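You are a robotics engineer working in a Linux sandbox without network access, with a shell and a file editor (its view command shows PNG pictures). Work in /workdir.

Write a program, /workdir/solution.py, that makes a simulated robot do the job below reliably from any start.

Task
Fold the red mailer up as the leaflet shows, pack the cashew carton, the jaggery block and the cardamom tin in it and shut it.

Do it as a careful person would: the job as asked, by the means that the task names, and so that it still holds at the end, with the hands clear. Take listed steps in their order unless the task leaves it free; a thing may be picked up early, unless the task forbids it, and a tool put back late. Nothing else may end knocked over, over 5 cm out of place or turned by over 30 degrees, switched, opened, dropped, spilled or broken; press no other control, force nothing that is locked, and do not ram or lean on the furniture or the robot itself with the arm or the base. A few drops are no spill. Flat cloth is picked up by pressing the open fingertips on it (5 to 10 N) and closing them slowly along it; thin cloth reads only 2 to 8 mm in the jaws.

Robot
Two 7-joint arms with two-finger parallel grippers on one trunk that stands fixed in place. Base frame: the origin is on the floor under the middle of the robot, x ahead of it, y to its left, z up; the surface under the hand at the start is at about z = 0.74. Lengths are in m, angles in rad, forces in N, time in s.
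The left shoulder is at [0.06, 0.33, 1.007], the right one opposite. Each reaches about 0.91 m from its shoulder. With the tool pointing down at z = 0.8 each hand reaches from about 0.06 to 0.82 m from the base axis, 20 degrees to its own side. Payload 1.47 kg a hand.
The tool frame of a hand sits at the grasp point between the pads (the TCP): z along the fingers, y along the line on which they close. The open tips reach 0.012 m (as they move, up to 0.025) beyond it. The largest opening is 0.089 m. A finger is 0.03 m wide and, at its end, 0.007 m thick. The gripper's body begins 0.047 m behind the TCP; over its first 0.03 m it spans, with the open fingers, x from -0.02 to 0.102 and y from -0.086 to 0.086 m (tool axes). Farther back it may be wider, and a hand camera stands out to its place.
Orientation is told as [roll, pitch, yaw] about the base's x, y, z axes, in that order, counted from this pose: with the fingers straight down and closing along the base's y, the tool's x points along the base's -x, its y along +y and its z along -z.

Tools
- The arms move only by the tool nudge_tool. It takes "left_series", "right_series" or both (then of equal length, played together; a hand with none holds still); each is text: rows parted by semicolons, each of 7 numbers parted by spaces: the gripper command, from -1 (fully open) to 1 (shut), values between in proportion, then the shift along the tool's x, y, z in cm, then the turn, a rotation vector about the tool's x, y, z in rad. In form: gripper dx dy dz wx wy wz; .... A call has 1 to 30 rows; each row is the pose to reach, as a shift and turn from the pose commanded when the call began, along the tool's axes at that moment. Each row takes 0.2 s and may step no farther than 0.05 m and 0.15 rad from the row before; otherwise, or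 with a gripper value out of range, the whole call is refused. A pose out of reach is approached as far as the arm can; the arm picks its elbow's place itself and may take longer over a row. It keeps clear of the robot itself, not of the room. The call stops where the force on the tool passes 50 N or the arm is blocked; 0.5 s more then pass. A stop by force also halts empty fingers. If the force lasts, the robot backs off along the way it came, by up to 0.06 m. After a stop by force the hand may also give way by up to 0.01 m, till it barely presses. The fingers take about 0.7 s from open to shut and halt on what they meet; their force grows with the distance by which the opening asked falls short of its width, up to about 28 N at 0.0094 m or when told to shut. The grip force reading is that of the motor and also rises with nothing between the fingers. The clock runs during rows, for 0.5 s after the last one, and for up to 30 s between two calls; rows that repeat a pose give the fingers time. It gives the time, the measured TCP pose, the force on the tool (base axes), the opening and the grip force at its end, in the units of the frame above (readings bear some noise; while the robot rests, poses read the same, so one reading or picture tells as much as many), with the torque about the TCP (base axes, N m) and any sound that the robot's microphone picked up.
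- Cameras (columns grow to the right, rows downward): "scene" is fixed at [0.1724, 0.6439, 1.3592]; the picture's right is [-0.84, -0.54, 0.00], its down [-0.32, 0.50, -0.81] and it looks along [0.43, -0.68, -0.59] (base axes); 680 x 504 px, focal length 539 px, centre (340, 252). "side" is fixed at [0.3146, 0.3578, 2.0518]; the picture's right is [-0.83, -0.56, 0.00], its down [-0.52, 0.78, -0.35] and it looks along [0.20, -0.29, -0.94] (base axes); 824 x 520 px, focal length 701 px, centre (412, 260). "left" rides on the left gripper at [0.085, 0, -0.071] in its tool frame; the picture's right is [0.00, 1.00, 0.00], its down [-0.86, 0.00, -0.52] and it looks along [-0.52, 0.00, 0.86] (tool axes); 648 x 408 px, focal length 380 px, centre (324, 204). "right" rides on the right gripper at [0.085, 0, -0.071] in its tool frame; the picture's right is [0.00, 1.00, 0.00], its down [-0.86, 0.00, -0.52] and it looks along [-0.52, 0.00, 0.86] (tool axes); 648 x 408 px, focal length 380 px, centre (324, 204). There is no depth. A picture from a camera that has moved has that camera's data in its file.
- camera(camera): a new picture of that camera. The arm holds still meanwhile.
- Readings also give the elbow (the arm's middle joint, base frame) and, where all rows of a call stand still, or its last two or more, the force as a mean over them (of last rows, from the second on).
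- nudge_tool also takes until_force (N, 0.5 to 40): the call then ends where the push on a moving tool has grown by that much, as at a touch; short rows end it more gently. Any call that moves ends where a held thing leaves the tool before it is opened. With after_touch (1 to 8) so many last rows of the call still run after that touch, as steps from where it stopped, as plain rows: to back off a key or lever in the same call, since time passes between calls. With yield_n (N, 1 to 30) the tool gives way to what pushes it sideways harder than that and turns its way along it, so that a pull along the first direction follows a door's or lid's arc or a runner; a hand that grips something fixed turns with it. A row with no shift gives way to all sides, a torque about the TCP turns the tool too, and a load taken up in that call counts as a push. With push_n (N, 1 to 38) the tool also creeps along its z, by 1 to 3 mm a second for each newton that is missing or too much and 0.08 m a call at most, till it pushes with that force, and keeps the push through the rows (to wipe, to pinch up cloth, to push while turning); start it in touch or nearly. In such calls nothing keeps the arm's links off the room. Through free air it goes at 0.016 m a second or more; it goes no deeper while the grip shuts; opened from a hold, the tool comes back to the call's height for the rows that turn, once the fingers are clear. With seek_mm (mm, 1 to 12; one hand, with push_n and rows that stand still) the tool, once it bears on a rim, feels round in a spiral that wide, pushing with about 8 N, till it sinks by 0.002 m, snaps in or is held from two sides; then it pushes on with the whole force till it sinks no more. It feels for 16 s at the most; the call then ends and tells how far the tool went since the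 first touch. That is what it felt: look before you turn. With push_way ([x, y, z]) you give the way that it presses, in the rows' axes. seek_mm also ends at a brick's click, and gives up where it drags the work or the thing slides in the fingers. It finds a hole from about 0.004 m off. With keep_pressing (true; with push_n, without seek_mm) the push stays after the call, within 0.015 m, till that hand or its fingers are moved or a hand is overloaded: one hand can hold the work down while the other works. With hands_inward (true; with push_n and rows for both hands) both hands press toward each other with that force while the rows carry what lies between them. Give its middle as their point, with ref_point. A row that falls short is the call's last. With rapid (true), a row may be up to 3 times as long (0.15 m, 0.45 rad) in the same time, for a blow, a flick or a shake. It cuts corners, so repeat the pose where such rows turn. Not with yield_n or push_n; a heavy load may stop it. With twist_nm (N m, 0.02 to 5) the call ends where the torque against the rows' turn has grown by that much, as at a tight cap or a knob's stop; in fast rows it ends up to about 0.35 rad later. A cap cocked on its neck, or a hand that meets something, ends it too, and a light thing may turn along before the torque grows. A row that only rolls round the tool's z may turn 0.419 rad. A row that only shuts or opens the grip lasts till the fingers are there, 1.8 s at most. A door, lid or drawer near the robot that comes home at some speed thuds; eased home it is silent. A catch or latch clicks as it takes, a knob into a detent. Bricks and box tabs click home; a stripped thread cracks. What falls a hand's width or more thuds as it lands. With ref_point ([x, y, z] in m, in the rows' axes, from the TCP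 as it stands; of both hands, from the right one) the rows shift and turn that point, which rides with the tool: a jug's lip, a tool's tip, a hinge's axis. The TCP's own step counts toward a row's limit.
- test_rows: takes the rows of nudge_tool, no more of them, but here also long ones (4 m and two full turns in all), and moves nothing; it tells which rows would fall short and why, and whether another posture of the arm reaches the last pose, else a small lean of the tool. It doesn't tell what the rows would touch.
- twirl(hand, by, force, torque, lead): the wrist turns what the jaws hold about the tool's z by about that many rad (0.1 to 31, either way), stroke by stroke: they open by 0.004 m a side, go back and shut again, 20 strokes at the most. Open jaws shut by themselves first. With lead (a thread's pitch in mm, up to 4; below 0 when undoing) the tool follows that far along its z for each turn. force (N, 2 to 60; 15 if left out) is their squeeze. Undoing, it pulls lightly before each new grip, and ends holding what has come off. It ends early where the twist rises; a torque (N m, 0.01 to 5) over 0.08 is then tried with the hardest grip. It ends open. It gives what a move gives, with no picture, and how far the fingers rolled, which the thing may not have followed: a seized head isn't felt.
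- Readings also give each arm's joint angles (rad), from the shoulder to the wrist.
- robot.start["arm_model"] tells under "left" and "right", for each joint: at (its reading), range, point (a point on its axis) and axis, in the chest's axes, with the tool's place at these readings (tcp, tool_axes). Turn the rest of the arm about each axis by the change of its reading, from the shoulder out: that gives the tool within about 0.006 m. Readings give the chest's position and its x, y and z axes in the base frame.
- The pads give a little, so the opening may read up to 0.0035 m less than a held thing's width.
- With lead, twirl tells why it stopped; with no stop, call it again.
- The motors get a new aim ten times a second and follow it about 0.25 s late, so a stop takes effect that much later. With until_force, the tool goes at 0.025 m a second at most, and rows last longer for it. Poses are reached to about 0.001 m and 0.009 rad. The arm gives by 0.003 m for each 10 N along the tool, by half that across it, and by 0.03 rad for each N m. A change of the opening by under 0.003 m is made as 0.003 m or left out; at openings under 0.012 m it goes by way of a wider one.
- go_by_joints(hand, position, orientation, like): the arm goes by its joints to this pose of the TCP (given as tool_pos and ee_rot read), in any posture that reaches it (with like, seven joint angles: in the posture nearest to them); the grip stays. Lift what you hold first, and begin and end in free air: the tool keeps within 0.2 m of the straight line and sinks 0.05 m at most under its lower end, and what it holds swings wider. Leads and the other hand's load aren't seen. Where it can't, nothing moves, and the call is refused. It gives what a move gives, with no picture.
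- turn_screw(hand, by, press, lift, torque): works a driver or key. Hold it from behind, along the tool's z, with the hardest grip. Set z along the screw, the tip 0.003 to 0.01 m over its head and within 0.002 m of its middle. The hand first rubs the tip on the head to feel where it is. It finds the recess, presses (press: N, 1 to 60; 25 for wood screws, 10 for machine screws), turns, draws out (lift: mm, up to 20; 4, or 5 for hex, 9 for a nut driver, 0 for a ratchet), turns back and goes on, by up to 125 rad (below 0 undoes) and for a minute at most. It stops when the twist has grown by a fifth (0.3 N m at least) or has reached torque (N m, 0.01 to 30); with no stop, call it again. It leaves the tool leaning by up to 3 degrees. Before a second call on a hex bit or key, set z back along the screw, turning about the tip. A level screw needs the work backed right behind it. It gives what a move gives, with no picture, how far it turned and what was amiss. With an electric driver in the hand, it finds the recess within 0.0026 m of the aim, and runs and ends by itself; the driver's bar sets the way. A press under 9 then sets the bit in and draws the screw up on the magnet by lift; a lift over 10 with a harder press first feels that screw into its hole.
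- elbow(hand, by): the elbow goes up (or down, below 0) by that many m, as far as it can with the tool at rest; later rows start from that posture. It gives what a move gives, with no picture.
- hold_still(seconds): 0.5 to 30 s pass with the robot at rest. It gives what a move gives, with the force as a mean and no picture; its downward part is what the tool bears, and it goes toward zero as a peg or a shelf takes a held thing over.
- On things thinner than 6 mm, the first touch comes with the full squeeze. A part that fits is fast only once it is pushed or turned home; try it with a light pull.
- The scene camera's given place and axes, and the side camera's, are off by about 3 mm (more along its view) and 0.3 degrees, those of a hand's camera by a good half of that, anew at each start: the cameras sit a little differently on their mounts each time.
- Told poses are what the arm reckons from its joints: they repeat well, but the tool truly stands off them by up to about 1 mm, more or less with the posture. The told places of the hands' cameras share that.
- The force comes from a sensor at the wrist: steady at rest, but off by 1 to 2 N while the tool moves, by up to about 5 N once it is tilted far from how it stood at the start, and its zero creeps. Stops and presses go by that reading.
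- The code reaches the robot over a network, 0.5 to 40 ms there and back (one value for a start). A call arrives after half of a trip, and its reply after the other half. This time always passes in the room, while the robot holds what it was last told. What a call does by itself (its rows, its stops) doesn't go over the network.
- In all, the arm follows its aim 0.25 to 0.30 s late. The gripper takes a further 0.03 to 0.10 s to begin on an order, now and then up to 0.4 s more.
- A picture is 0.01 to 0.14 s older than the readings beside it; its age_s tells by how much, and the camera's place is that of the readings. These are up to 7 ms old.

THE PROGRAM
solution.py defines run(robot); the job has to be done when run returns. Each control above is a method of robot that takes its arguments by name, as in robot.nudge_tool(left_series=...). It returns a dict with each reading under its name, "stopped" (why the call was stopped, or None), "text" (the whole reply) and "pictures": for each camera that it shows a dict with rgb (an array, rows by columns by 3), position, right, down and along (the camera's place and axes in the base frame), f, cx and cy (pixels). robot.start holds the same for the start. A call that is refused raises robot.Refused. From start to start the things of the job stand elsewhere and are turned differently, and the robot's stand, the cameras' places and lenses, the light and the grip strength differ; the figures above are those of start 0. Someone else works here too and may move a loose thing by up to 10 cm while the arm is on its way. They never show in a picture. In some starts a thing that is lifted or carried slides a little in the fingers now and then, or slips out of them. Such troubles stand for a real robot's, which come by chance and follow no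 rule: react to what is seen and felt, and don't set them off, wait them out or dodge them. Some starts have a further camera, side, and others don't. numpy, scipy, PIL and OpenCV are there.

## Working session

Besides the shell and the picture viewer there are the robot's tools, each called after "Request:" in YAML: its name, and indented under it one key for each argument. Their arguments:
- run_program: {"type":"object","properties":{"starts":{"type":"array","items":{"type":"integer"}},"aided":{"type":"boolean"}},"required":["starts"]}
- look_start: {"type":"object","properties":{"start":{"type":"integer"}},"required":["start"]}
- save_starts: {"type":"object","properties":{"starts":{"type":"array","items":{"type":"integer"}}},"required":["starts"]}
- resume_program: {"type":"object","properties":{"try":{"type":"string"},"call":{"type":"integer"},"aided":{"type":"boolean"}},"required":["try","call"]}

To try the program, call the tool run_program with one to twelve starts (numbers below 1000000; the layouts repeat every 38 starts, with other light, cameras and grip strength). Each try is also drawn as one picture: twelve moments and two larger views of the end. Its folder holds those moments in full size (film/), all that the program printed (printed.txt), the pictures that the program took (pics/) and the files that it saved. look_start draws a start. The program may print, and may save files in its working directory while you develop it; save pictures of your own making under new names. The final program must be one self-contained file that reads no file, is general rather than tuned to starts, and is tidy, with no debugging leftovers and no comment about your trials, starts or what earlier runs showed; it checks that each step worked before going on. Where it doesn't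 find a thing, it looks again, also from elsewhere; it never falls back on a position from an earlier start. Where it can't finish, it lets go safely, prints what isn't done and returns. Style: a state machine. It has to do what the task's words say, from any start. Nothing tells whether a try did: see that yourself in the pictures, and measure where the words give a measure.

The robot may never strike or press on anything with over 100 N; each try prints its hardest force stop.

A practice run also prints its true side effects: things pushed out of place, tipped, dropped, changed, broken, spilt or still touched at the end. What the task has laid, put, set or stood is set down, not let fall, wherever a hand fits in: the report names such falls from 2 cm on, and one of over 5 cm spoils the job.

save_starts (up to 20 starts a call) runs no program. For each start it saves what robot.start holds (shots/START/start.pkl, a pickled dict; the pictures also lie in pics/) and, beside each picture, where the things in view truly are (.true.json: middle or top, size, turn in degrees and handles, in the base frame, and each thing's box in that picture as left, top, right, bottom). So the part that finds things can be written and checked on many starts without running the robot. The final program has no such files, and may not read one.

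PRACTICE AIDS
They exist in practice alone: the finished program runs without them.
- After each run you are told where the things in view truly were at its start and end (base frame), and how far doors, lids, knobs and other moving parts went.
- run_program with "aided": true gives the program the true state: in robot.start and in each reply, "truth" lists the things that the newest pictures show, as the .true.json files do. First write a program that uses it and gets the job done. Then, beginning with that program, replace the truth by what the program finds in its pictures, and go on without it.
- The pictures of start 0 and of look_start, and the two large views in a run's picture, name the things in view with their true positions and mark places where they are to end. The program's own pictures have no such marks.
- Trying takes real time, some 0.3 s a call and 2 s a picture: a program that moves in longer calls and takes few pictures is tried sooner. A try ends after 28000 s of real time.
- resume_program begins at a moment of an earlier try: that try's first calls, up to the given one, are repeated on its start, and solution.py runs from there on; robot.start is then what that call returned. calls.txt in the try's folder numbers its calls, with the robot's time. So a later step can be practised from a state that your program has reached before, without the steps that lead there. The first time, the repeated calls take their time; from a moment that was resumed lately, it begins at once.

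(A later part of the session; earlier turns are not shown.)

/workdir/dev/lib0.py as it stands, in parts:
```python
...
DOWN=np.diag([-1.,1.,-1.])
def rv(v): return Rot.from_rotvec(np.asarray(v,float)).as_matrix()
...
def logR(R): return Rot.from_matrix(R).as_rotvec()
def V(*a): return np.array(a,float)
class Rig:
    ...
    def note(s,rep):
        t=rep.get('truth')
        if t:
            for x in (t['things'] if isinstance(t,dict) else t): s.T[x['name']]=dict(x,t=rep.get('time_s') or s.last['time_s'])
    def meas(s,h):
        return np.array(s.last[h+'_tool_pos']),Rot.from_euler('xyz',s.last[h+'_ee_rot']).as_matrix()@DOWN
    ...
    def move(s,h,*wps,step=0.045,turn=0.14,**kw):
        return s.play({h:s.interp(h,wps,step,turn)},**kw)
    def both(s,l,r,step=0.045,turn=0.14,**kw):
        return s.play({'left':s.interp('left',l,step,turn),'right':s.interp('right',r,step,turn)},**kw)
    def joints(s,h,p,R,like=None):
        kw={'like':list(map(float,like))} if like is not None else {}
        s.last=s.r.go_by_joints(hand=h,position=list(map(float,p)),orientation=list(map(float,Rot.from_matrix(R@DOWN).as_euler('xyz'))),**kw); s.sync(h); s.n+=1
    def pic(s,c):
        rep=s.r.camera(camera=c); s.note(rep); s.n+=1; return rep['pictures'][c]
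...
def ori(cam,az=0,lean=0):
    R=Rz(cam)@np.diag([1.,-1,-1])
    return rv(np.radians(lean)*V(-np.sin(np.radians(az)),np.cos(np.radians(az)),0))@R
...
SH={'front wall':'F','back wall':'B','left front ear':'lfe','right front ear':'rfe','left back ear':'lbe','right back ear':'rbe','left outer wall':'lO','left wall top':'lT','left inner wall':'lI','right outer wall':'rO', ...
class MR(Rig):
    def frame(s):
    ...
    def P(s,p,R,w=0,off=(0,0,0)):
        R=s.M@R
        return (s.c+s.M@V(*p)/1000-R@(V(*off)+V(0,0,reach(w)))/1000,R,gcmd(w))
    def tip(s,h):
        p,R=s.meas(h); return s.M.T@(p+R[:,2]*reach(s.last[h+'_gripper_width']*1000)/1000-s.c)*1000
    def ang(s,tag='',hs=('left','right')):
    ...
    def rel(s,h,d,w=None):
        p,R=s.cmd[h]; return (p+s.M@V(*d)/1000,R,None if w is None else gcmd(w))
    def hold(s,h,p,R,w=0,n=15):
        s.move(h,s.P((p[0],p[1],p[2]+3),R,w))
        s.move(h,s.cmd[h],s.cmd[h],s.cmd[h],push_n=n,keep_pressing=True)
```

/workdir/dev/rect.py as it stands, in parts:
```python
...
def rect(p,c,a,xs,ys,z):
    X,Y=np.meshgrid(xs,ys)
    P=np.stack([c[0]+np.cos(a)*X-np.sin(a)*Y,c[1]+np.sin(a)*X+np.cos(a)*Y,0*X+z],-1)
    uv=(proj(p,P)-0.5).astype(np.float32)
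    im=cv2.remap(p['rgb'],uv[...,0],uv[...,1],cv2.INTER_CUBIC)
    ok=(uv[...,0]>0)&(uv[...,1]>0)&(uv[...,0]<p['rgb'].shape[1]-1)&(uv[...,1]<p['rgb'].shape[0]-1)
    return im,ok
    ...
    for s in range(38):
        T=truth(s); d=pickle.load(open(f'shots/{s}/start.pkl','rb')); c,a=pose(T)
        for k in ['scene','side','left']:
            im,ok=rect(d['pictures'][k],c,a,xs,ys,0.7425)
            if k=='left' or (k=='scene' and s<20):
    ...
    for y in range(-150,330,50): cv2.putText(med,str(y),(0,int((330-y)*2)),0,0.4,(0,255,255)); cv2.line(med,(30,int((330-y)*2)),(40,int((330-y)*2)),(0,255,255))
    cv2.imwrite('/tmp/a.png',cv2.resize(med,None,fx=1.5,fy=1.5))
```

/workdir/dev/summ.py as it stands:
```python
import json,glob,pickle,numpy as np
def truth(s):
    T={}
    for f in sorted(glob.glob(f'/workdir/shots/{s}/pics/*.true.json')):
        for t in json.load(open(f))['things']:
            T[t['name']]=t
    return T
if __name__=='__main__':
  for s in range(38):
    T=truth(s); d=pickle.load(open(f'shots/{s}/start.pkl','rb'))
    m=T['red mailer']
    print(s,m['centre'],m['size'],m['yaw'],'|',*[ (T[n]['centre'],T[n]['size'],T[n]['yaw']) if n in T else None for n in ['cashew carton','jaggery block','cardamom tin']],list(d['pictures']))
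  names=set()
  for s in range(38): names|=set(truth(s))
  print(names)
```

Request:
run_program:
  starts: [36]
  aided: true

```text
start 36: the program ran to its end; ended at 35 s after 19 calls; force stops 0; side effects: parcel is still touched; picture: runs/006_start36/film.png
truly, at the start (base frame, m): red mailer middle [0.502, 0.13, 0.741], turned -91.0 degrees; cashew carton middle [0.606, -0.249, 0.758], turned 29.0 degrees; red mailer inside top [0.506, 0.13, 0.743], turned -91.0 degrees; jaggery block middle [0.657, -0.329, 0.758], turned 36.0 degrees; cardamom tin middle [0.556, -0.168, 0.758], turned 32.0 degrees; red mailer front wall middle [0.409, 0.132, 0.741], turned to 0.0 degrees (shut 90.0, open 0.0); red mailer right front ear middle [0.409, 0.015, 0.741], turned to -0.0 degrees (shut 90.0, open 0.0); red mailer left front ear middle [0.412, 0.248, 0.741], turned to -0.0 degrees (shut 90.0, open 0.0); red mailer right inner wall middle [0.499, -0.071, 0.741], turned to 0.0 degrees (shut 90.0, open 0.0); red mailer right outer wall middle [0.5, 0.003, 0.741], turned to -0.0 degrees (shut 90.0, open 0.0); red mailer left outer wall middle [0.503, 0.258, 0.741], turned to -0.0 degrees (shut 90.0, open 0.0); goods board middle [0.606, -0.249, 0.744], turned 32.0 degrees; red mailer right wall top middle [0.5, -0.034, 0.741], turned to 0.0 degrees (shut 90.0, open 0.0); red mailer left wall top middle [0.504, 0.295, 0.741], turned to 0.0 degrees (shut 90.0, open 0.0); red mailer back wall middle [0.595, 0.129, 0.741], turned to -0.0 degrees (shut 90.0, open 0.0); red mailer left inner wall middle [0.504, 0.332, 0.741], turned to 0.0 degrees (shut 90.0, open 0.0)
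truly, at the end (base frame, m): red mailer middle [0.508, 0.129, 0.741], turned -91.0 degrees; cashew carton middle [0.606, -0.249, 0.758], turned 29.0 degrees; red mailer inside top [0.512, 0.129, 0.743], turned -91.0 degrees; jaggery block middle [0.657, -0.329, 0.758], turned 36.0 degrees; cardamom tin middle [0.556, -0.168, 0.758], turned 32.0 degrees; red mailer back wall middle [0.601, 0.128, 0.742], turned to 0.0 degrees (shut 90.0, open 0.0); red mailer front wall middle [0.416, 0.13, 0.745], turned to 6.5 degrees (shut 90.0, open 0.0); red mailer right outer wall middle [0.506, 0.002, 0.742], turned to 0.0 degrees (shut 90.0, open 0.0); red mailer right front ear middle [0.415, 0.014, 0.745], turned to 0.0 degrees (shut 90.0, open 0.0); red mailer right back ear middle [0.598, 0.012, 0.742], turned to 0.1 degrees (shut 90.0, open 0.0); red mailer left back ear middle [0.601, 0.244, 0.742], turned to 0.0 degrees (shut 90.0, open 0.0); red mailer left outer wall middle [0.51, 0.257, 0.742], turned to 0.0 degrees (shut 90.0, open 0.0); red mailer right wall top middle [0.506, -0.036, 0.742], turned to -0.0 degrees (shut 90.0, open 0.0); red mailer lid middle [0.692, 0.126, 0.742], turned to -0.0 degrees (shut 90.0, open 0.0); red mailer left front ear middle [0.418, 0.247, 0.745], turned to 0.0 degrees (shut 90.0, open 0.0); red mailer right lid wing middle [0.691, 0.019, 0.742], turned to 0.0 degrees (shut 90.0, open 0.0)
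truly, parts that move: red mailer front wall turns from 90 (shut) to 0 (open) degrees: 0 at the start, 0 to 20.7 on the way, 6.5 at the end; red mailer right front ear turns from 90 (shut) to 0 (open) degrees: -0 at the start, -0 to -0 on the way, 0 at the end; red mailer left front ear turns from 90 (shut) to 0 (open) degrees: -0 at the start, -0 to -0 on the way, 0 at the end; red mailer right inner wall turns from 90 (shut) to 0 (open) degrees: 0 at the start, 0 to 0 on the way, 0 at the end; red mailer right outer wall turns from 90 (shut) to 0 (open) degrees: -0 at the start, -0 to -0 on the way, 0 at the end; red mailer left outer wall turns from 90 (shut) to 0 (open) degrees: -0 at the start, -0 to -0 on the way, 0 at the end; red mailer right wall top turns from 90 (shut) to 0 (open) degrees: 0 at the start, 0 to 0 on the way, -0 at the end; red mailer left wall top turns from 90 (shut) to 0 (open) degrees: 0 at the start, 0 to 0 on the way, 0 at the end
frame [502.  130.4 740. ] -90.6 5
[5] hold l[20.1 29. 4.5] F[-5.4 -8.9 27.2] r[24.9 -142.9 5.6] F[0.4 0.9 0.3] m[0 0 1] y-0 t0
[6] table l[20.1 29.1 4.4] F[-7.5 -11.7 35.5] r[24.9 -142.6 0.9] F[0.4 0.1 0.4] m[0 0 1] y-0 t0
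[9] edge l[21.4 33.4 4.3] F[-6.2 -6.3 34.7] r[24.6 -128.3 0.8] F[2.4 -10.4 6.5] m[1 4 1] y-0 t0
[10] a5 l[21.4 33.4 4.3] F[-6. -6. 34.7] r[24.6 -128.4 1.1] F[1.6 -8.7 0. ] m[1 4 1] y-0 t0
     rot [-0.9 -0.3  0.4]
[11] a10 l[21.5 33.5 4.3] F[-5.9 -5.8 34.5] r[24.7 -127.9 6.3] F[1.7 -8.8 -0.8] m[1 4 1] y-0 t0 F=5
     rot [-1.  -0.4  0.4]
[12] a15 l[21.5 33.5 4.3] F[-5.9 -5.7 34.5] r[24.8 -127.4 10.8] F[1.5 -9.2 -0.7] m[1 4 1] y-0 t0 F=8
     rot [-1.  -0.4  0.4]
[13] a20 l[21.5 33.7 4.4] F[-5.8 -4.8 33.9] r[24.8 -125.7 15.6] F[0.7 -9.3 -0.7] m[1 5 1] y-0 t0 F=12
     rot [-1.  -0.4  0.4]
[14] a30 l[21.5 33.7 4.4] F[-5.8 -4.6 33.6] r[25.1 -122.4 25.2] F[2.7 -10.7 0.7] m[1 5 1] y-0 t0 F=21
     rot [-1.1 -0.5  0.4]
[15] a45 l[21.8 34.7 4.3] F[-5.6 -3.8 33.4] r[25.4 -105.5 40.8] F[-0. 0.5 0.5] m[1 6 1] y-0 t0 F=6
     rot [-0.2 -0.2  0.1]
[16] a60 l[21.7 34.7 4.4] F[-5.8 -5.2 35.7] r[25.6 -96.2 47.9] F[0.8 0.5 0.5] m[1 6 1] y-0 t0 F=6
     rot [-0.1 -0.2  0.1]
[18] released l[21.7 34.7 4.4] F[-5.9 -5.3 36.1] r[25.2 -103.6 54.3] F[0.3 1.1 0.2] m[1 6 1] y-0 t0 F=6
[18] later l[21.8 34.8 4.4] F[-5.8 -5.2 35.7] r[25.1 -103.6 54.3] F[0.3 0.8 0.2] m[1 6 1] y-0 t0 F=6
```

```bash
cd /workdir; cat > dev/top.py <<'E'
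import sys; sys.path.insert(0,'dev')
from rect import *
ims=[]
xs=np.arange(-0.7,0.55,0.004); ys=np.arange(1.2,0.15,-0.004)
for s in range(38):
    T=truth(s); d=pickle.load(open(f'shots/{s}/start.pkl','rb'))
    im,ok=rect(d['pictures']['side'],(0,0),-np.pi/2,xs,ys,0.742)
    im=im[...,::-1].copy()
    for sy in (0.33,-0.33):
        cv2.circle(im,(int((-sy+0.7)/0.004),int((1.2-0.06)/0.004)),int(0.71/0.004),(0,255,0) if sy>0 else (255,255,0),1)
    cv2.putText(im,str(s),(3,20),0,0.7,(0,255,255),2)
    ims.append(im)
while len(ims)%6: ims.append(ims[0]*0)
cv2.imwrite('/tmp/a.png',np.vstack([np.hstack(ims[i:i+6]) for i in range(0,len(ims),6)]))
E
python3 dev/top.py
```

```text
(no output)
```

View /tmp/a.png

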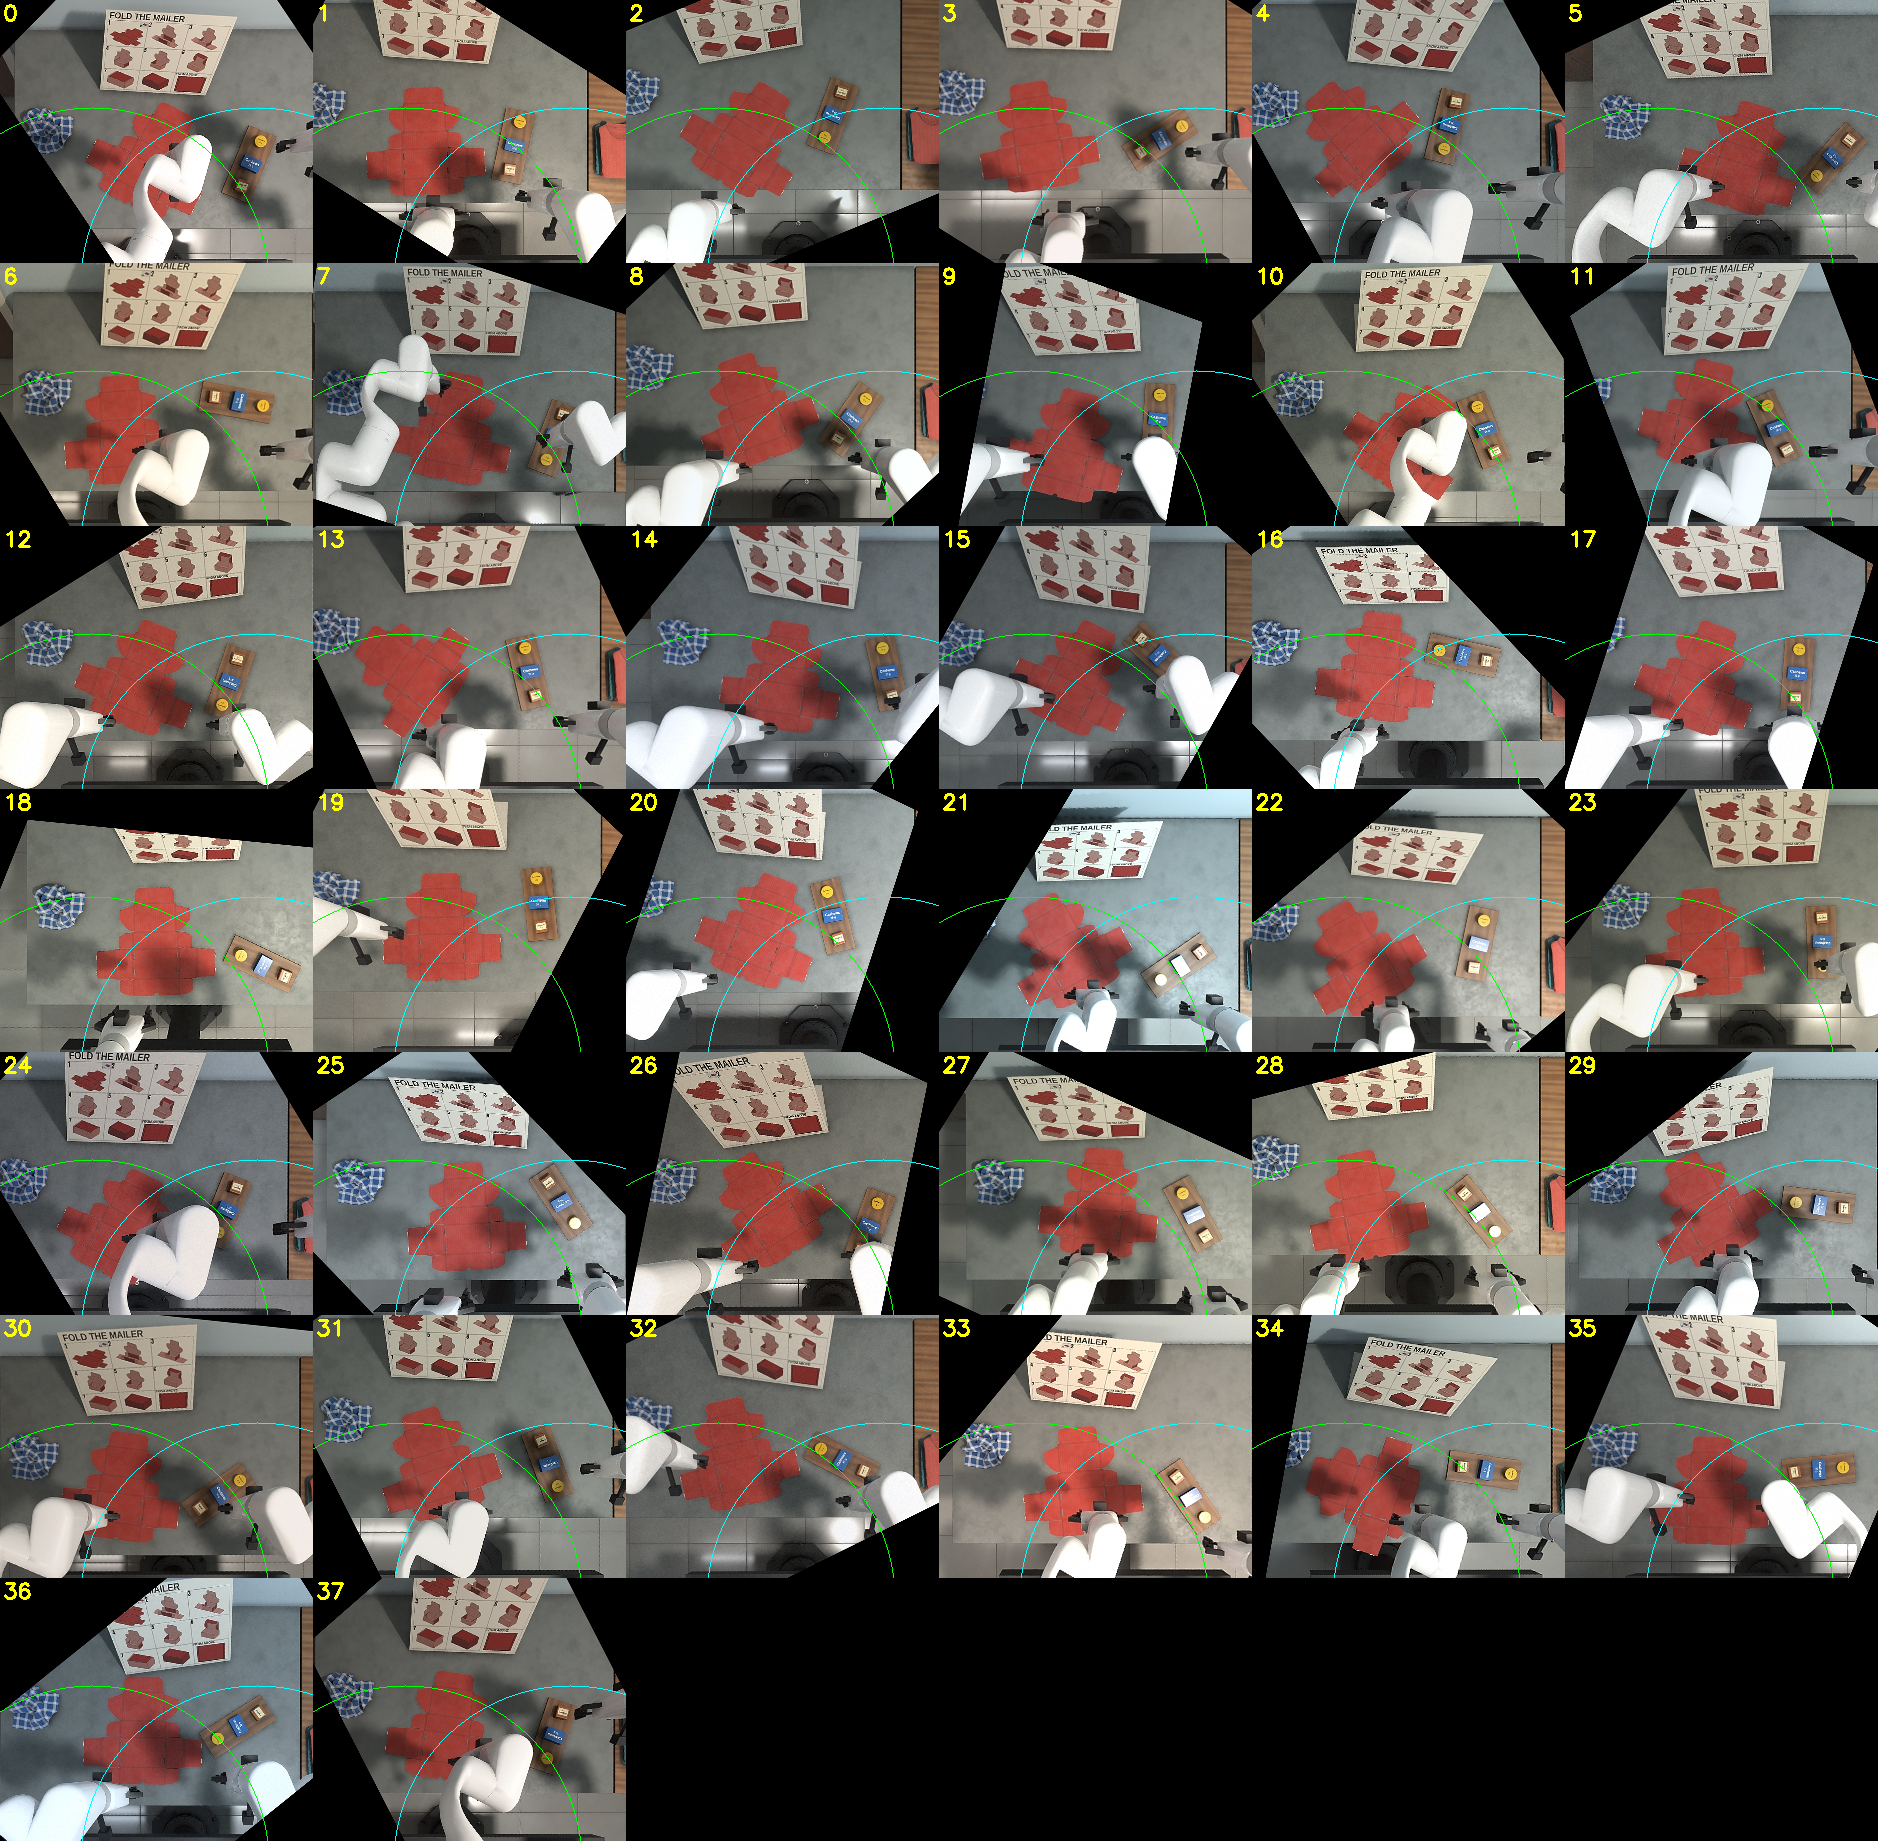

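```bash
cd /workdir; cat > dev/e3.py <<'E'
def run(robot):
    g=MR(robot); g.frame()
    RL=ori(180,180,12); RR=ori(0)
    g.joints('left',*g.P((-70,0,120),RL)[:2]); g.joints('right',*g.P((60,-140,120),RR)[:2])
    data=[]
    for (pl,Rl,pr,Rr) in [((-200,-150),ori(180),(200,-150),ori(0)),((-200,100),ori(150,180,25),(250,-80),ori(-30,0,30))]:
        g.both([g.P((*pl,60),Rl)],[g.P((*pr,60),Rr)])
        g.both([g.P((*pl,12),Rl)],[g.P((*pr,12),Rr)])
        for h,p,R in (('left',pl,Rl),('right',pr,Rr)): g.move(h,g.P((*p,-3),R),step=0.002,until_force=2)
        b=dict(g.cmd)
        for d in [(0,0,-3),(0,0,-6),(4,0,-6),(-4,0,-6),(0,4,-6),(0,-4,-6),(0,0,-9)]:
            g.both(*[[(b[h][0]+V(*d)/1000,b[h][1])]*3 for h in ('left','right')])
            data.append((dict(g.cmd),{k:v for k,v in g.last.items() if k not in('truth','pictures')}))
        g.both([g.P((*pl,60),Rl)],[g.P((*pr,60),Rr)])
    pickle.dump((robot.start['arm_model'],data),open('comp.pkl','wb'))
    g.both([g.P((-60,20,20),RL,0)],[g.P((55,-142,50),RR),g.P((55,-142,6),RR)])
    g.hold('left',(-60,20,6),RL,0,n=30); g.ang('hold')
    g.move('right',g.P((55,-142,-3),RR),step=0.001,until_force=2); g.ang('table')
    z=g.tip('right')[2]-0.3; g.pic('scene')
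    pre=8
    g.move('right',g.P((55,-133+pre,z),RR),step=0.004); g.ang('edge')
    r=68-pre
    g.move('right',*[g.P((55,-65-(r-a/15)*np.cos(np.radians(a)),z+3+(r-a/15)*np.sin(np.radians(a))),RR) for a in (0,10,20,30,40)]); g.ang('lift')
    g.move('right',g.rel('right',(0,-30,0))); g.ang('released'); g.frame()
    R2=ori(0,-90,35)
    g.move('right',g.P((55,-145,5),R2))
    def on(a,r,R): return g.P((55,-59-r*np.cos(np.radians(a))-1.4*np.sin(np.radians(a)),1.4+r*np.sin(np.radians(a))-1.4*np.cos(np.radians(a))),R,off=(0,-6,0))
    g.move('right',g.P((55,-125,5),R2)); g.ang('under')
    prev=15
    for top in (45,70,90,105,120,135,150):
        g.move('right',*[on(a,58,R2) for a in np.arange(prev,top+1,5)]); g.ang(f'fold {top}')
        prev=max(15,top-50)
        g.move('right',*[on(a,58,R2) for a in np.arange(top,prev-1,-10)]); g.ang(f'back')
    g.last=robot.hold_still(seconds=20); g.note(g.last); g.ang('later'); g.pic('scene')
E
cat dev/lib0.py dev/e3.py > solution.py
```

```text
(no output)
```

Request:
run_program:
  starts: [36]
  aided: true

```text
start 36: the program ran to its end; ended at 109 s after 52 calls; force stops 0; side effects: parcel is still touched; picture: runs/007_start36/film.png
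truly, at the start (base frame, m): red mailer middle [0.502, 0.13, 0.741], turned -91.0 degrees; cashew carton middle [0.606, -0.249, 0.758], turned 29.0 degrees; red mailer inside top [0.506, 0.13, 0.743], turned -91.0 degrees; jaggery block middle [0.657, -0.329, 0.758], turned 36.0 degrees; cardamom tin middle [0.556, -0.168, 0.758], turned 32.0 degrees; red mailer front wall middle [0.409, 0.132, 0.741], turned to 0.0 degrees (shut 90.0, open 0.0); red mailer right front ear middle [0.409, 0.015, 0.741], turned to -0.0 degrees (shut 90.0, open 0.0); red mailer left front ear middle [0.412, 0.248, 0.741], turned to -0.0 degrees (shut 90.0, open 0.0); red mailer right inner wall middle [0.499, -0.071, 0.741], turned to 0.0 degrees (shut 90.0, open 0.0); red mailer right outer wall middle [0.5, 0.003, 0.741], turned to -0.0 degrees (shut 90.0, open 0.0); red mailer left outer wall middle [0.503, 0.258, 0.741], turned to -0.0 degrees (shut 90.0, open 0.0); goods board middle [0.606, -0.249, 0.744], turned 32.0 degrees; red mailer right wall top middle [0.5, -0.034, 0.741], turned to 0.0 degrees (shut 90.0, open 0.0); red mailer left wall top middle [0.504, 0.295, 0.741], turned to 0.0 degrees (shut 90.0, open 0.0); red mailer back wall middle [0.595, 0.129, 0.741], turned to -0.0 degrees (shut 90.0, open 0.0); red mailer left inner wall middle [0.504, 0.332, 0.741], turned to 0.0 degrees (shut 90.0, open 0.0)
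truly, at the end (base frame, m): red mailer middle [0.508, 0.129, 0.741], turned -89.0 degrees; cashew carton middle [0.606, -0.249, 0.758], turned 29.0 degrees; red mailer inside top [0.512, 0.129, 0.743], turned -89.0 degrees; jaggery block middle [0.657, -0.329, 0.758], turned 36.0 degrees; cardamom tin middle [0.556, -0.169, 0.758], turned 32.0 degrees; red mailer left outer wall middle [0.506, 0.256, 0.742], turned to 0.0 degrees (shut 90.0, open 0.0); red mailer left back ear middle [0.598, 0.246, 0.742], turned to 0.0 degrees (shut 90.0, open 0.0); red mailer front wall middle [0.415, 0.128, 0.742], turned to 0.0 degrees (shut 90.0, open 0.0); red mailer right front ear middle [0.417, 0.011, 0.742], turned to 0.0 degrees (shut 90.0, open 0.0); red mailer back wall middle [0.601, 0.13, 0.741], turned to 0.0 degrees (shut 90.0, open 0.0); red mailer left wall top middle [0.506, 0.294, 0.742], turned to -0.0 degrees (shut 90.0, open 0.0); red mailer right outer wall middle [0.509, 0.001, 0.742], turned to -0.0 degrees (shut 90.0, open 0.0); red mailer left front ear middle [0.415, 0.244, 0.742], turned to 0.0 degrees (shut 90.0, open 0.0); red mailer left inner wall middle [0.505, 0.33, 0.742], turned to -0.0 degrees (shut 90.0, open 0.0); red mailer right wall top middle [0.509, -0.036, 0.742], turned to -0.0 degrees (shut 90.0, open 0.0); red mailer left lid wing middle [0.691, 0.238, 0.742], turned to 0.0 degrees (shut 90.0, open 0.0)
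truly, parts that move: red mailer front wall turns from 90 (shut) to 0 (open) degrees: 0 at the start, 0 to 0.2 on the way, 0 at the end; red mailer right front ear turns from 90 (shut) to 0 (open) degrees: -0 at the start, -0 to -0 on the way, 0 at the end; red mailer left front ear turns from 90 (shut) to 0 (open) degrees: -0 at the start, -0 to -0 on the way, 0 at the end; red mailer right inner wall turns from 90 (shut) to 0 (open) degrees: 0 at the start, 0 to 0 on the way, -0 at the end; red mailer right outer wall turns from 90 (shut) to 0 (open) degrees: -0 at the start, -0 to -0 on the way, -0 at the end; red mailer left outer wall turns from 90 (shut) to 0 (open) degrees: -0 at the start, -0 to -0 on the way, 0 at the end; red mailer right wall top turns from 90 (shut) to 0 (open) degrees: 0 at the start, 0 to 0 on the way, -0 at the end; red mailer left wall top turns from 90 (shut) to 0 (open) degrees: 0 at the start, 0 to 0 on the way, -0 at the end
frame [502.  130.4 740. ] -90.6 5
[29] hold l[-59.1 21.4 5.1] F[-5.9 -11.8 27.7] r[55.6 -142.8 6.1] F[0.3 0.6 0.6] m[0 0 1] y-0 t0
[30] table l[-59. 21.6 5.1] F[-6.1 -12.3 30.3] r[55.4 -142.4 0.8] F[0.4 0.8 0.5] m[0 0 1] y-0 t0
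[32] edge l[-58.4 23.8 5.1] F[-5.8 -9.2 30.1] r[55.1 -128.7 0.7] F[2.7 -6.8 4.9] m[0 3 1] y1 t0
[33] lift l[-58.2 24.5 5.3] F[-5. -8. 29.4] r[56.1 -109.2 39.9] F[0.2 1. -0.1] m[1 5 1] y2 t0
[34] released l[-58.2 24.5 5.3] F[-4.8 -7.7 28.8] r[55.8 -138.4 40. ] F[0.8 1.2 0.1] m[1 5 1] y2 t0
frame [507. 129. 740.] -89.3 5
[36] under l[-59. 20.8 5.3] F[-5.1 -7.5 29.3] r[54.8 -124.8 4.9] F[0.3 0.5 -0.1] m[0 0 1] y0 t0
[37] fold 45 l[-59. 20.9 5.3] F[-5.1 -7.6 29.5] r[54.9 -106.3 38. ] F[0.3 0.7 0.3] m[0 0 1] y0 t0
[38] back l[-59. 20.9 5.3] F[-5. -7.2 28.8] r[55. -120.5 11.5] F[0.2 0.3 0.2] m[0 0 1] y0 t0
[39] fold 70 l[-59. 20.9 5.3] F[-5. -7.6 29.2] r[55.4 -85.4 51.6] F[0.4 0.5 0.3] m[0 0 1] y0 t0
[40] back l[-58.9 21. 5.3] F[-4.9 -7. 28.8] r[55.6 -119. 16.3] F[-0.1 1.2 0.2] m[0 0 1] y0 t0
[41] fold 90 l[-58.9 21. 5.3] F[-4.8 -7. 28.7] r[55.2 -66. 55.6] F[0.5 0.8 0.1] m[0 0 1] y0 t0
[42] back l[-58.9 21.1 5.3] F[-4.9 -7. 28.9] r[55.7 -109.8 34. ] F[0.5 0.5 0. ] m[0 0 1] y0 t0
[43] fold 105 l[-58.9 21.1 5.3] F[-5. -7. 29.] r[55. -50.6 54.2] F[0.4 0.9 0.1] m[0 0 1] y0 t0
[44] back l[-58.8 21.2 5.3] F[-4.8 -6.6 28.3] r[55.7 -98.9 44.4] F[0.5 0.9 0.4] m[0 0 1] y0 t0
[45] fold 120 l[-58.8 21.2 5.3] F[-4.8 -6.8 28.9] r[55.2 -36.8 48.6] F[0.6 1.1 -0.1] m[0 0 1] y0 t0
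[46] back l[-58.8 21.2 5.3] F[-4.6 -6.5 28.3] r[55.3 -85.3 51.7] F[0.4 1.1 0.2] m[0 0 1] y0 t0
[47] fold 135 l[-58.8 21.3 5.3] F[-4.6 -6.5 28.8] r[55.5 -24.1 40.3] F[0.6 0.7 0. ] m[0 0 1] y0 t0
[48] back l[-58.7 21.3 5.3] F[-4.5 -6.4 28.5] r[55.6 -70.9 55.1] F[0.7 0.5 0. ] m[0 0 1] y0 t0
[49] fold 150 l[-58.6 21.4 5.2] F[-4.5 -6.5 28.7] r[55.3 -14.6 27.6] F[0.4 0.4 0.2] m[0 0 1] y0 t0
[50] back l[-58.6 21.4 5.2] F[-4.5 -6.3 28.3] r[55.7 -55.4 55.4] F[0.8 1.2 -0.1] m[0 0 1] y0 t0
[50] later l[-58.4 21.8 5.2] F[-4.2 -5.6 28.2] r[55.5 -55.8 55.1] F[0.7 0.8 0.2] m[0 1 1] y0 t0
```

```bash
cd /workdir; cat > dev/comp.py <<'E'
import sys; sys.path.insert(0,'dev')
from lib0 import *
import glob
am,data=pickle.load(open(glob.glob('runs/007*/**/comp.pkl',recursive=True)[0],'rb'))
pickle.dump(am,open('dev/am.pkl','wb'))
def fk(m,q):
    R=np.eye(3); t=np.zeros(3); ax=[];pt=[]
    for i in range(7):
        a=np.array(m['axis'][i]); a=a/np.linalg.norm(a); p=np.array(m['point'][i])
        ax.append(R@a); pt.append(R@p+t)
        Ri=rv(a*(q[i]-m['at'][i])); t=t+R@(p-Ri@p); R=R@Ri
    tcp=R@np.array(m['tcp'])+t
    J=np.array([np.r_[np.cross(a,tcp-p),a] for a,p in zip(ax,pt)]).T
    return tcp+V(0,0,1.007),R@np.array(m['tool_axes']).T,J
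A=[];b=[];W=[]
for cmd,r in data:
    for h in ('left','right'):
        p,R,J=fk(am[h],r[h+'_joint angles'])
        pm=np.array(r[h+'_tool_pos']); Rm=Rot.from_euler('xyz',r[h+'_ee_rot']).as_matrix()@DOWN
        w=np.r_[r[h+'_wrist_force'],r[h+'_torque']]
        e=np.r_[pm-cmd[h][0],logR(Rm@cmd[h][1].T)]
        S=np.diag([1,1,1,.15,.15,.15])*1000
        tau=J.T@w
        A.append(S@J*tau); b.append(S@e); W.append((h,w,np.round((p-pm)*1000,1)))
from scipy.optimize import nnls
c,res=nnls(np.vstack(A),np.hstack(b)); print(c,1/np.maximum(c,1e-9),res/np.sqrt(len(A)*6))
for a,bb,w in zip(A,b,W): print(w[0],np.round(w[1],1),np.round(bb,1),np.round(bb-a@c,1),w[2])
E
python3 dev/comp.py
```

```text
[0.    0.002 0.003 0.001 0.004 0.003 0.027] [8466.254  491.022  398.394 1362.826  237.642  322.7     36.852] 1.5614947368312035
left [-3.1 -0.1  9.   0.1  0.1  0. ] [ 0.1 -0.1  2.9  0.5  0.1 -0. ] [-0.8  0.1  1.9  0.6  0.6 -0.2] [ 0.8 -0.2  0.1]
right [-1.7 -1.7  7.9  0.1  0.2  0. ] [ 0.  -0.1  2.9  0.6 -0.   0.3] [-1.4  0.1  1.5  0.3  0.3  0.5] [ 0.1  0.3 -0.1]
left [-6.7  0.  18.2  0.1  0.2  0. ] [ 0.1 -0.1  5.9  0.5  0.1 -0. ] [-1.6  0.4  3.9  0.7  1.  -0.1] [ 0.2  0.6 -0.9]
right [-4.5 -2.7 15.9  0.1  0.2  0. ] [ 0.  -0.1  5.9  0.6  0.3  0.3] [-2.4  0.1  3.3 -0.   0.9  0.7] [-0.   1.  -0.2]
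left [-12.7  -0.3  22.    0.    0.3   0.1] [-2.5 -0.3  5.8  0.5  1.3  0.3] [-2.1  0.2  4.7  0.7  1.3  0. ] [ 0.6  0.3 -0.3]
right [-9.  -3.4 17.7  0.1  0.3  0.1] [-2.7 -0.1  5.8  0.6  0.7  0.6] [-3.2 -0.1  4.1  0.   0.5  0.7] [ 0.3  1.  -0.3]
left [ 1.2  0.5 13.   0.   0.1  0.1] [ 5.  -0.3  5.8  0.4 -1.5  0. ] [ 0.6  0.2  2.5  0.8  0.7 -0.4] [0.6 0.4 0.1]
right [ 6.8 -0.8 10.9  0.1  0.   0. ] [ 4.6 -0.2  5.8  0.9 -1.8 -0.3] [-2.2  0.4  0.9  0.1  0.8  0.8] [0.1 0.  0. ]
left [-3.8 -7.5 15.8 -0.   0.2  0.1] [ 1.2 -3.3  5.8  0.1 -0.5 -0.4] [-1.6 -1.3  3.1  0.5  1.   0. ] [ 0.5  0.5 -0.5]
right [-2.  -7.9 16.2  0.1  0.2  0. ] [ 0.9 -4.1  5.8  0.3 -0.3 -0.4] [-3.3 -1.6  2.4  0.3  1.   0.2] [-0.2  0.9 -0.2]
left [-3.9  9.3 17.1  0.2  0.2 -0. ] [ 2.4  3.1  6.   0.7 -0.5  0.3] [-0.1  1.8  3.8  1.   0.7 -0.3] [ 0.6  0.3 -0.3]
right [-1.2  3.3 13.8  0.1  0.2 -0.1] [ 0.9  3.8  5.8  1.2 -0.3  0.3] [-2.   2.   2.6 -0.3  0.6  1.2] [ 0.2  0.8 -0.1]
left [-6.9 -1.7 25.2  0.1  0.2  0.1] [ 2.4 -0.9  9.   0.6 -0.5  0.3] [-1.3  0.2  5.3  1.1  1.4  0.1] [ 0.6  0.  -0.7]
right [-3.8 -2.5 22.5  0.   0.3  0. ] [ 0.9 -0.1  8.8  0.9 -0.3  0.3] [-3.7 -0.   4.3 -0.2  1.1  1.1] [-0.2  0.7 -0.5]
left [-2.7  0.   6.  -0.   0.   0. ] [0.1 0.  3.  0.  0.  0. ] [-1.1  0.1  0.   0.2  0.6 -0.1] [-0.3  0.7 -0.2]
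right [-2.2 -0.7  8.8  0.   0.2  0. ] [ 0.1 -0.1  2.9  0.2  0.   0.1] [-0.8 -0.6  1.4 -0.6  0.1  0.6] [-0.4  0.4 -0.3]
left [-5.6 -0.4 11.8  0.   0.1  0. ] [ 0.1  0.   5.9 -0.2 -0.2 -0.2] [-2.1  0.6  0.1  0.3  1.  -0.3] [ 0.3  0.5 -0.4]
right [-4.9 -1.1 17.3  0.   0.3  0. ] [ 0.2 -0.2  5.9  0.4  0.4 -0. ] [-1.4 -1.5  3.  -1.1  0.5  0.8] [ 0.4  0.2 -0.2]
left [-7.5  0.2 12.9  0.   0.1  0. ] [-0.7  0.6  6.1 -0.2  0.3  0.2] [-2.5  0.6  0.3  0.2  1.3 -0. ] [ 0.5  0.8 -0.4]
right [-12.   -0.6  21.2  -0.    0.5   0. ] [-3.  -0.3  5.7  0.6  2.   0.2] [-1.8 -3.5  3.5 -1.4  0.9  0.5] [ 1.3 -0.2 -0. ]
left [ 4.1  0.5  7.2 -0.  -0.1 -0. ] [ 4.1  0.7  6.2  0.  -2.2 -0.2] [-0.5 -0.1 -0.5 -0.   0.4 -0.4] [ 0.2 -0.2 -0.3]
right [ 3.7 -0.4 14.1  0.   0.1  0.1] [ 4.4 -0.4  5.6  0.5 -1.3 -0.4] [-0.5 -0.2  1.5 -0.8  0.2  1. ] [0.2 0.9 0.5]
left [-4.4 -2.9 11.6 -0.1  0.   0. ] [ 0.4 -3.1  6.2 -0.7 -0.5 -0.7] [-2.1  0.2 -0.   0.4  0.8 -0.4] [ 0.6  0.6 -0.7]
right [-3.6 -6.2 17.2 -0.2  0.3  0.1] [ 0.7 -4.1  5.6 -0.6  0.1 -0.7] [-2.5 -1.9  2.8 -1.1  0.9  0.6] [ 0.1  0.8 -0.2]
left [-3.1  4.6  9.9  0.1  0.   0. ] [ 0.5  4.5  6.2  1.1 -0.9  0.8] [-2.3 -0.4  0.6  0.3  0.8 -0.1] [ 0.8  0.  -0.3]
right [-2.9  4.9 15.9  0.1  0.2  0. ] [0.7 3.4 5.6 1.8 0.  0.5] [-0.3 -1.1  2.2 -0.8  0.   0.9] [ 0.2  0.3 -0.2]
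left [-5.8  0.6 16.   0.   0.1  0.1] [ 0.5  0.7  9.1  0.1 -0.7  0.1] [-3.3  0.2  0.4  0.4  1.3 -0.5] [ 0.8 -0.8 -0.4]
right [-5.7 -0.6 24.7 -0.   0.4  0.1] [ 0.8 -0.4  8.5  1.1  0.2  0.1] [-1.9 -2.5  4.1 -1.3  0.6  1.2] [0.6 0.3 0.1]
```

```bash
cd /workdir; cat >> dev/lib0.py <<'E'
    def give(s,h,p,F):
        # offset of the command that makes the tool push with F (mailer axes)
        r=p-V(0.06,0.33 if h=='left' else -0.33,0); r[2]=0; r/=np.linalg.norm(r); B=np.array([r,np.cross([0,0,1],r),[0,0,1]])
        return B.T@np.array([[0.66,0,0.24],[0,0.62,0],[0.24,0,0.43]])@B@s.M@V(*F)/1000
    def PF(s,h,p,R,F,w=0,off=(0,0,0)):
        q,Q,g=s.P(p,R,w,off); return (q+s.give(h,q,F),Q,g)
    def A(s,k): return s.T['red mailer '+[n for n in SH if SH[n]==k][0]]['now']
E
cat > dev/e4.py <<'E'
def run(robot):
    g=MR(robot); g.frame()
    RL=ori(180,180,20); RR=ori(0)
    g.joints('left',*g.P((-70,0,120),RL)[:2]); g.joints('right',*g.P((60,-140,120),RR)[:2])
    g.both([g.P((-55,20,10),RL,0)],[g.P((55,-142,6),RR)])
    g.move('left',g.PF('left',(-55,20,7),RL,(0,0,-30)),step=0.005); g.ang('hold'); g.pic('scene')
    for name,R,w,off in (('pad',ori(0,-90,3),80,(0,40,0)),('back',ori(0),0,(0,-6.5,0)),('side',ori(-45+0),0,(0,0,0)))[:2]:
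        g.move('right',g.P((55,-133,6),R,w,off),g.P((55,-133,4),R,w,off),g.P((55,-133,4),R,w,off),g.P((55,-133,4),R,w,off))
        g.move('right',g.P((55,-133,-3),R,w,off),step=0.001,until_force=2)
        def c(): return g.tip('right')+g.M.T@g.meas('right')[1]@V(*off)
        z=c()[2]; print(name,'table',z)
        for N,n in ((4,1),(8,1),(8,6)):
            y0=(g.M.T@(V(*g.T['red mailer']['centre'])-g.c))[1]*1000
            g.move('right',g.P((55,y0-131,z+3),R,w,off),g.P((55,y0-131,z-0.3),R,w,off),g.PF('right',(55,y0-127,z),R,(0,N,-2),w,off),step=0.005); g.ang(f'edge N={N} c={np.round(c(),1)}',('right',))
            a0=0
            for a in (4,8,12):
                g.move('right',*[g.PF('right',(55,y0-59-68*np.cos(t),z+68*np.sin(t)),R,(0,N,1.0-N*t),w,off) for t in np.radians(np.linspace(a0,a,n+1)[1:])]); a0=a
                g.ang(f'  a={a} A={g.A("F")} slip={c()[2]-z-68*np.sin(np.radians(g.A("F"))):.2f}',('right',))
                if g.A('F')<0.5: break
            g.move('right',g.P((55,y0-133,z+12),R,w,off))
E
cat dev/lib0.py dev/e4.py > solution.py
```

```text
(no output)
```

Request:
run_program:
  starts: [36]
  aided: true

```text
start 36: the program ran to its end; ended at 52 s after 35 calls; force stops 1, the hardest at 50 N; side effects: parcel is still touched; picture: runs/008_start36/film.png
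truly, at the start (base frame, m): red mailer middle [0.502, 0.13, 0.741], turned -91.0 degrees; cashew carton middle [0.606, -0.249, 0.758], turned 29.0 degrees; red mailer inside top [0.506, 0.13, 0.743], turned -91.0 degrees; jaggery block middle [0.657, -0.329, 0.758], turned 36.0 degrees; cardamom tin middle [0.556, -0.168, 0.758], turned 32.0 degrees; red mailer front wall middle [0.409, 0.132, 0.741], turned to 0.0 degrees (shut 90.0, open 0.0); red mailer right front ear middle [0.409, 0.015, 0.741], turned to -0.0 degrees (shut 90.0, open 0.0); red mailer left front ear middle [0.412, 0.248, 0.741], turned to -0.0 degrees (shut 90.0, open 0.0); red mailer right inner wall middle [0.499, -0.071, 0.741], turned to 0.0 degrees (shut 90.0, open 0.0); red mailer right outer wall middle [0.5, 0.003, 0.741], turned to -0.0 degrees (shut 90.0, open 0.0); red mailer left outer wall middle [0.503, 0.258, 0.741], turned to -0.0 degrees (shut 90.0, open 0.0); goods board middle [0.606, -0.249, 0.744], turned 32.0 degrees; red mailer right wall top middle [0.5, -0.034, 0.741], turned to 0.0 degrees (shut 90.0, open 0.0); red mailer left wall top middle [0.504, 0.295, 0.741], turned to 0.0 degrees (shut 90.0, open 0.0); red mailer back wall middle [0.595, 0.129, 0.741], turned to -0.0 degrees (shut 90.0, open 0.0); red mailer left inner wall middle [0.504, 0.332, 0.741], turned to 0.0 degrees (shut 90.0, open 0.0)
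truly, at the end (base frame, m): red mailer middle [0.521, 0.133, 0.741], turned -90.0 degrees; cashew carton middle [0.609, -0.25, 0.758], turned 28.0 degrees; red mailer inside top [0.525, 0.133, 0.743], turned -90.0 degrees; jaggery block middle [0.658, -0.331, 0.758], turned 35.0 degrees; cardamom tin middle [0.56, -0.168, 0.758], turned 31.0 degrees; red mailer left outer wall middle [0.52, 0.261, 0.742], turned to 0.0 degrees (shut 90.0, open 0.0); red mailer front wall middle [0.428, 0.132, 0.742], turned to 1.0 degrees (shut 90.0, open 0.0); red mailer right front ear middle [0.43, 0.016, 0.742], turned to 0.0 degrees (shut 90.0, open 0.0); red mailer left wall top middle [0.52, 0.298, 0.742], turned to -0.0 degrees (shut 90.0, open 0.0); red mailer left back ear middle [0.612, 0.25, 0.742], turned to 0.1 degrees (shut 90.0, open 0.0); red mailer left front ear middle [0.428, 0.249, 0.742], turned to 0.1 degrees (shut 90.0, open 0.0); red mailer back wall middle [0.614, 0.134, 0.741], turned to -0.0 degrees (shut 90.0, open 0.0); red mailer left inner wall middle [0.519, 0.335, 0.742], turned to -0.0 degrees (shut 90.0, open 0.0); red mailer right outer wall middle [0.522, 0.006, 0.742], turned to 0.0 degrees (shut 90.0, open 0.0); red mailer right wall top middle [0.522, -0.032, 0.742], turned to -0.0 degrees (shut 90.0, open 0.0); red mailer left lid wing middle [0.705, 0.242, 0.742], turned to 0.0 degrees (shut 90.0, open 0.0)
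truly, parts that move: red mailer front wall turns from 90 (shut) to 0 (open) degrees: 0 at the start, 0 to 4.7 on the way, 1 at the end; red mailer right front ear turns from 90 (shut) to 0 (open) degrees: -0 at the start, -0 to -0 on the way, 0 at the end; red mailer left front ear turns from 90 (shut) to 0 (open) degrees: -0 at the start, -0 to 0.1 on the way, 0.1 at the end; red mailer right inner wall turns from 90 (shut) to 0 (open) degrees: 0 at the start, 0 to 0 on the way, -0 at the end; red mailer right outer wall turns from 90 (shut) to 0 (open) degrees: -0 at the start, -0.1 to -0 on the way, 0 at the end; red mailer left outer wall turns from 90 (shut) to 0 (open) degrees: -0 at the start, -0 to 0.1 on the way, 0 at the end; red mailer right wall top turns from 90 (shut) to 0 (open) degrees: 0 at the start, 0 to 0 on the way, -0 at the end; red mailer left wall top turns from 90 (shut) to 0 (open) degrees: 0 at the start, 0 to 0 on the way, -0 at the end
8 c=[55.1 -117. 1. ] r[55. -77. 3.2] F[0.3 -0.6 0.6] m[-1 9 2] y2 t0
   !! ['stops so far: 1, the hardest at 50 N']
[15] a=4 A=0.7 slip=5.02 r[54.6 -75.9 9.1] F[-0.2 0.6 0.2] m[-1 10 2] y1 t0 F=1
   !! ['stops so far: 1, the hardest at 50 N']
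[16] a=8 A=0.7 slip=9.52 r[54.8 -75.6 13.6] F[0.2 0.8 0.3] m[-1 10 2] y1 t0 F=1
   !! ['stops so far: 1, the hardest at 50 N']
[17] a=12 A=0.7 slip=13.86 r[54.8 -75.2 17.9] F[0.1 0.9 0.3] m[-1 10 2] y1 t0 F=1
   !! ['stops so far: 1, the hardest at 50 N']
   !! ['stops so far: 1, the hardest at 50 N']
   !! ['stops so far: 1, the hardest at 50 N', "stopped in row 6 (right hand): the force on the tool changed by as much as was asked; the commanded pose now lies on the row's line, as far along as the tool got"]
back table 0.6197203823387102
   !! ['stops so far: 1, the hardest at 50 N']
[21] edge N=4 c=[55.2 -115.5 0.8] r[55.2 -122. 0.8] F[0.1 -1.2 0.4] m[-1 10 2] y1 t0
   !! ['stops so far: 1, the hardest at 50 N']
[22] a=4 A=2.1 slip=2.69 r[55.1 -121.3 5.8] F[0.7 -1.5 -0.5] m[-2 11 2] y1 t1 F=2 B=1
   !! ['stops so far: 1, the hardest at 50 N']
[23] a=8 A=4.1 slip=4.62 r[54.9 -120.8 10.1] F[0.3 -1.8 -1.3] m[-2 11 3] y1 t1 F=4 B=1
   !! ['stops so far: 1, the hardest at 50 N']
[24] a=12 A=0.8 slip=13.94 r[55. -119.6 15.5] F[0.1 0.2 -0.3] m[-2 11 2] y1 t0 F=1
   !! ['stops so far: 1, the hardest at 50 N']
   !! ['stops so far: 1, the hardest at 50 N']
[26] edge N=8 c=[54.7 -112.2 0.7] r[54.7 -118.7 0.7] F[0.3 -2. 0.2] m[-2 14 2] y1 t0
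   !! ['stops so far: 1, the hardest at 50 N']
[27] a=4 A=2.5 slip=3.11 r[54.6 -117.7 6.7] F[1.1 -2. -0.8] m[-2 15 2] y1 t1 F=2 B=1
   !! ['stops so far: 1, the hardest at 50 N']
[28] a=8 A=4.7 slip=4.81 r[54.6 -117.1 11. ] F[0.3 -1.7 -0.8] m[-2 15 3] y1 t1 F=5 B=1
   !! ['stops so far: 1, the hardest at 50 N']
[29] a=12 A=0.2 slip=15.56 r[55.2 -114.9 16.4] F[0.3 0.8 0.1] m[-2 15 2] y1 t0
   !! ['stops so far: 1, the hardest at 50 N']
   !! ['stops so far: 1, the hardest at 50 N']
[31] edge N=8 c=[54.5 -108.3 0.5] r[54.5 -114.8 0.5] F[-0.1 -2. 1. ] m[-3 18 2] y1 t0
   !! ['stops so far: 1, the hardest at 50 N']
[32] a=4 A=1.0 slip=5.11 r[54.9 -113. 6.9] F[0.6 0.8 0.1] m[-3 19 2] y1 t0 F=1
   !! ['stops so far: 1, the hardest at 50 N']
[33] a=8 A=1.0 slip=9.51 r[54.7 -112.7 11.3] F[-0.1 0.9 0.3] m[-3 19 2] y1 t0 F=1
   !! ['stops so far: 1, the hardest at 50 N']
[34] a=12 A=1.0 slip=14.51 r[54.9 -111.8 16.3] F[0.5 0.8 0. ] m[-3 19 2] y1 t0 F=1
   !! ['stops so far: 1, the hardest at 50 N']
```

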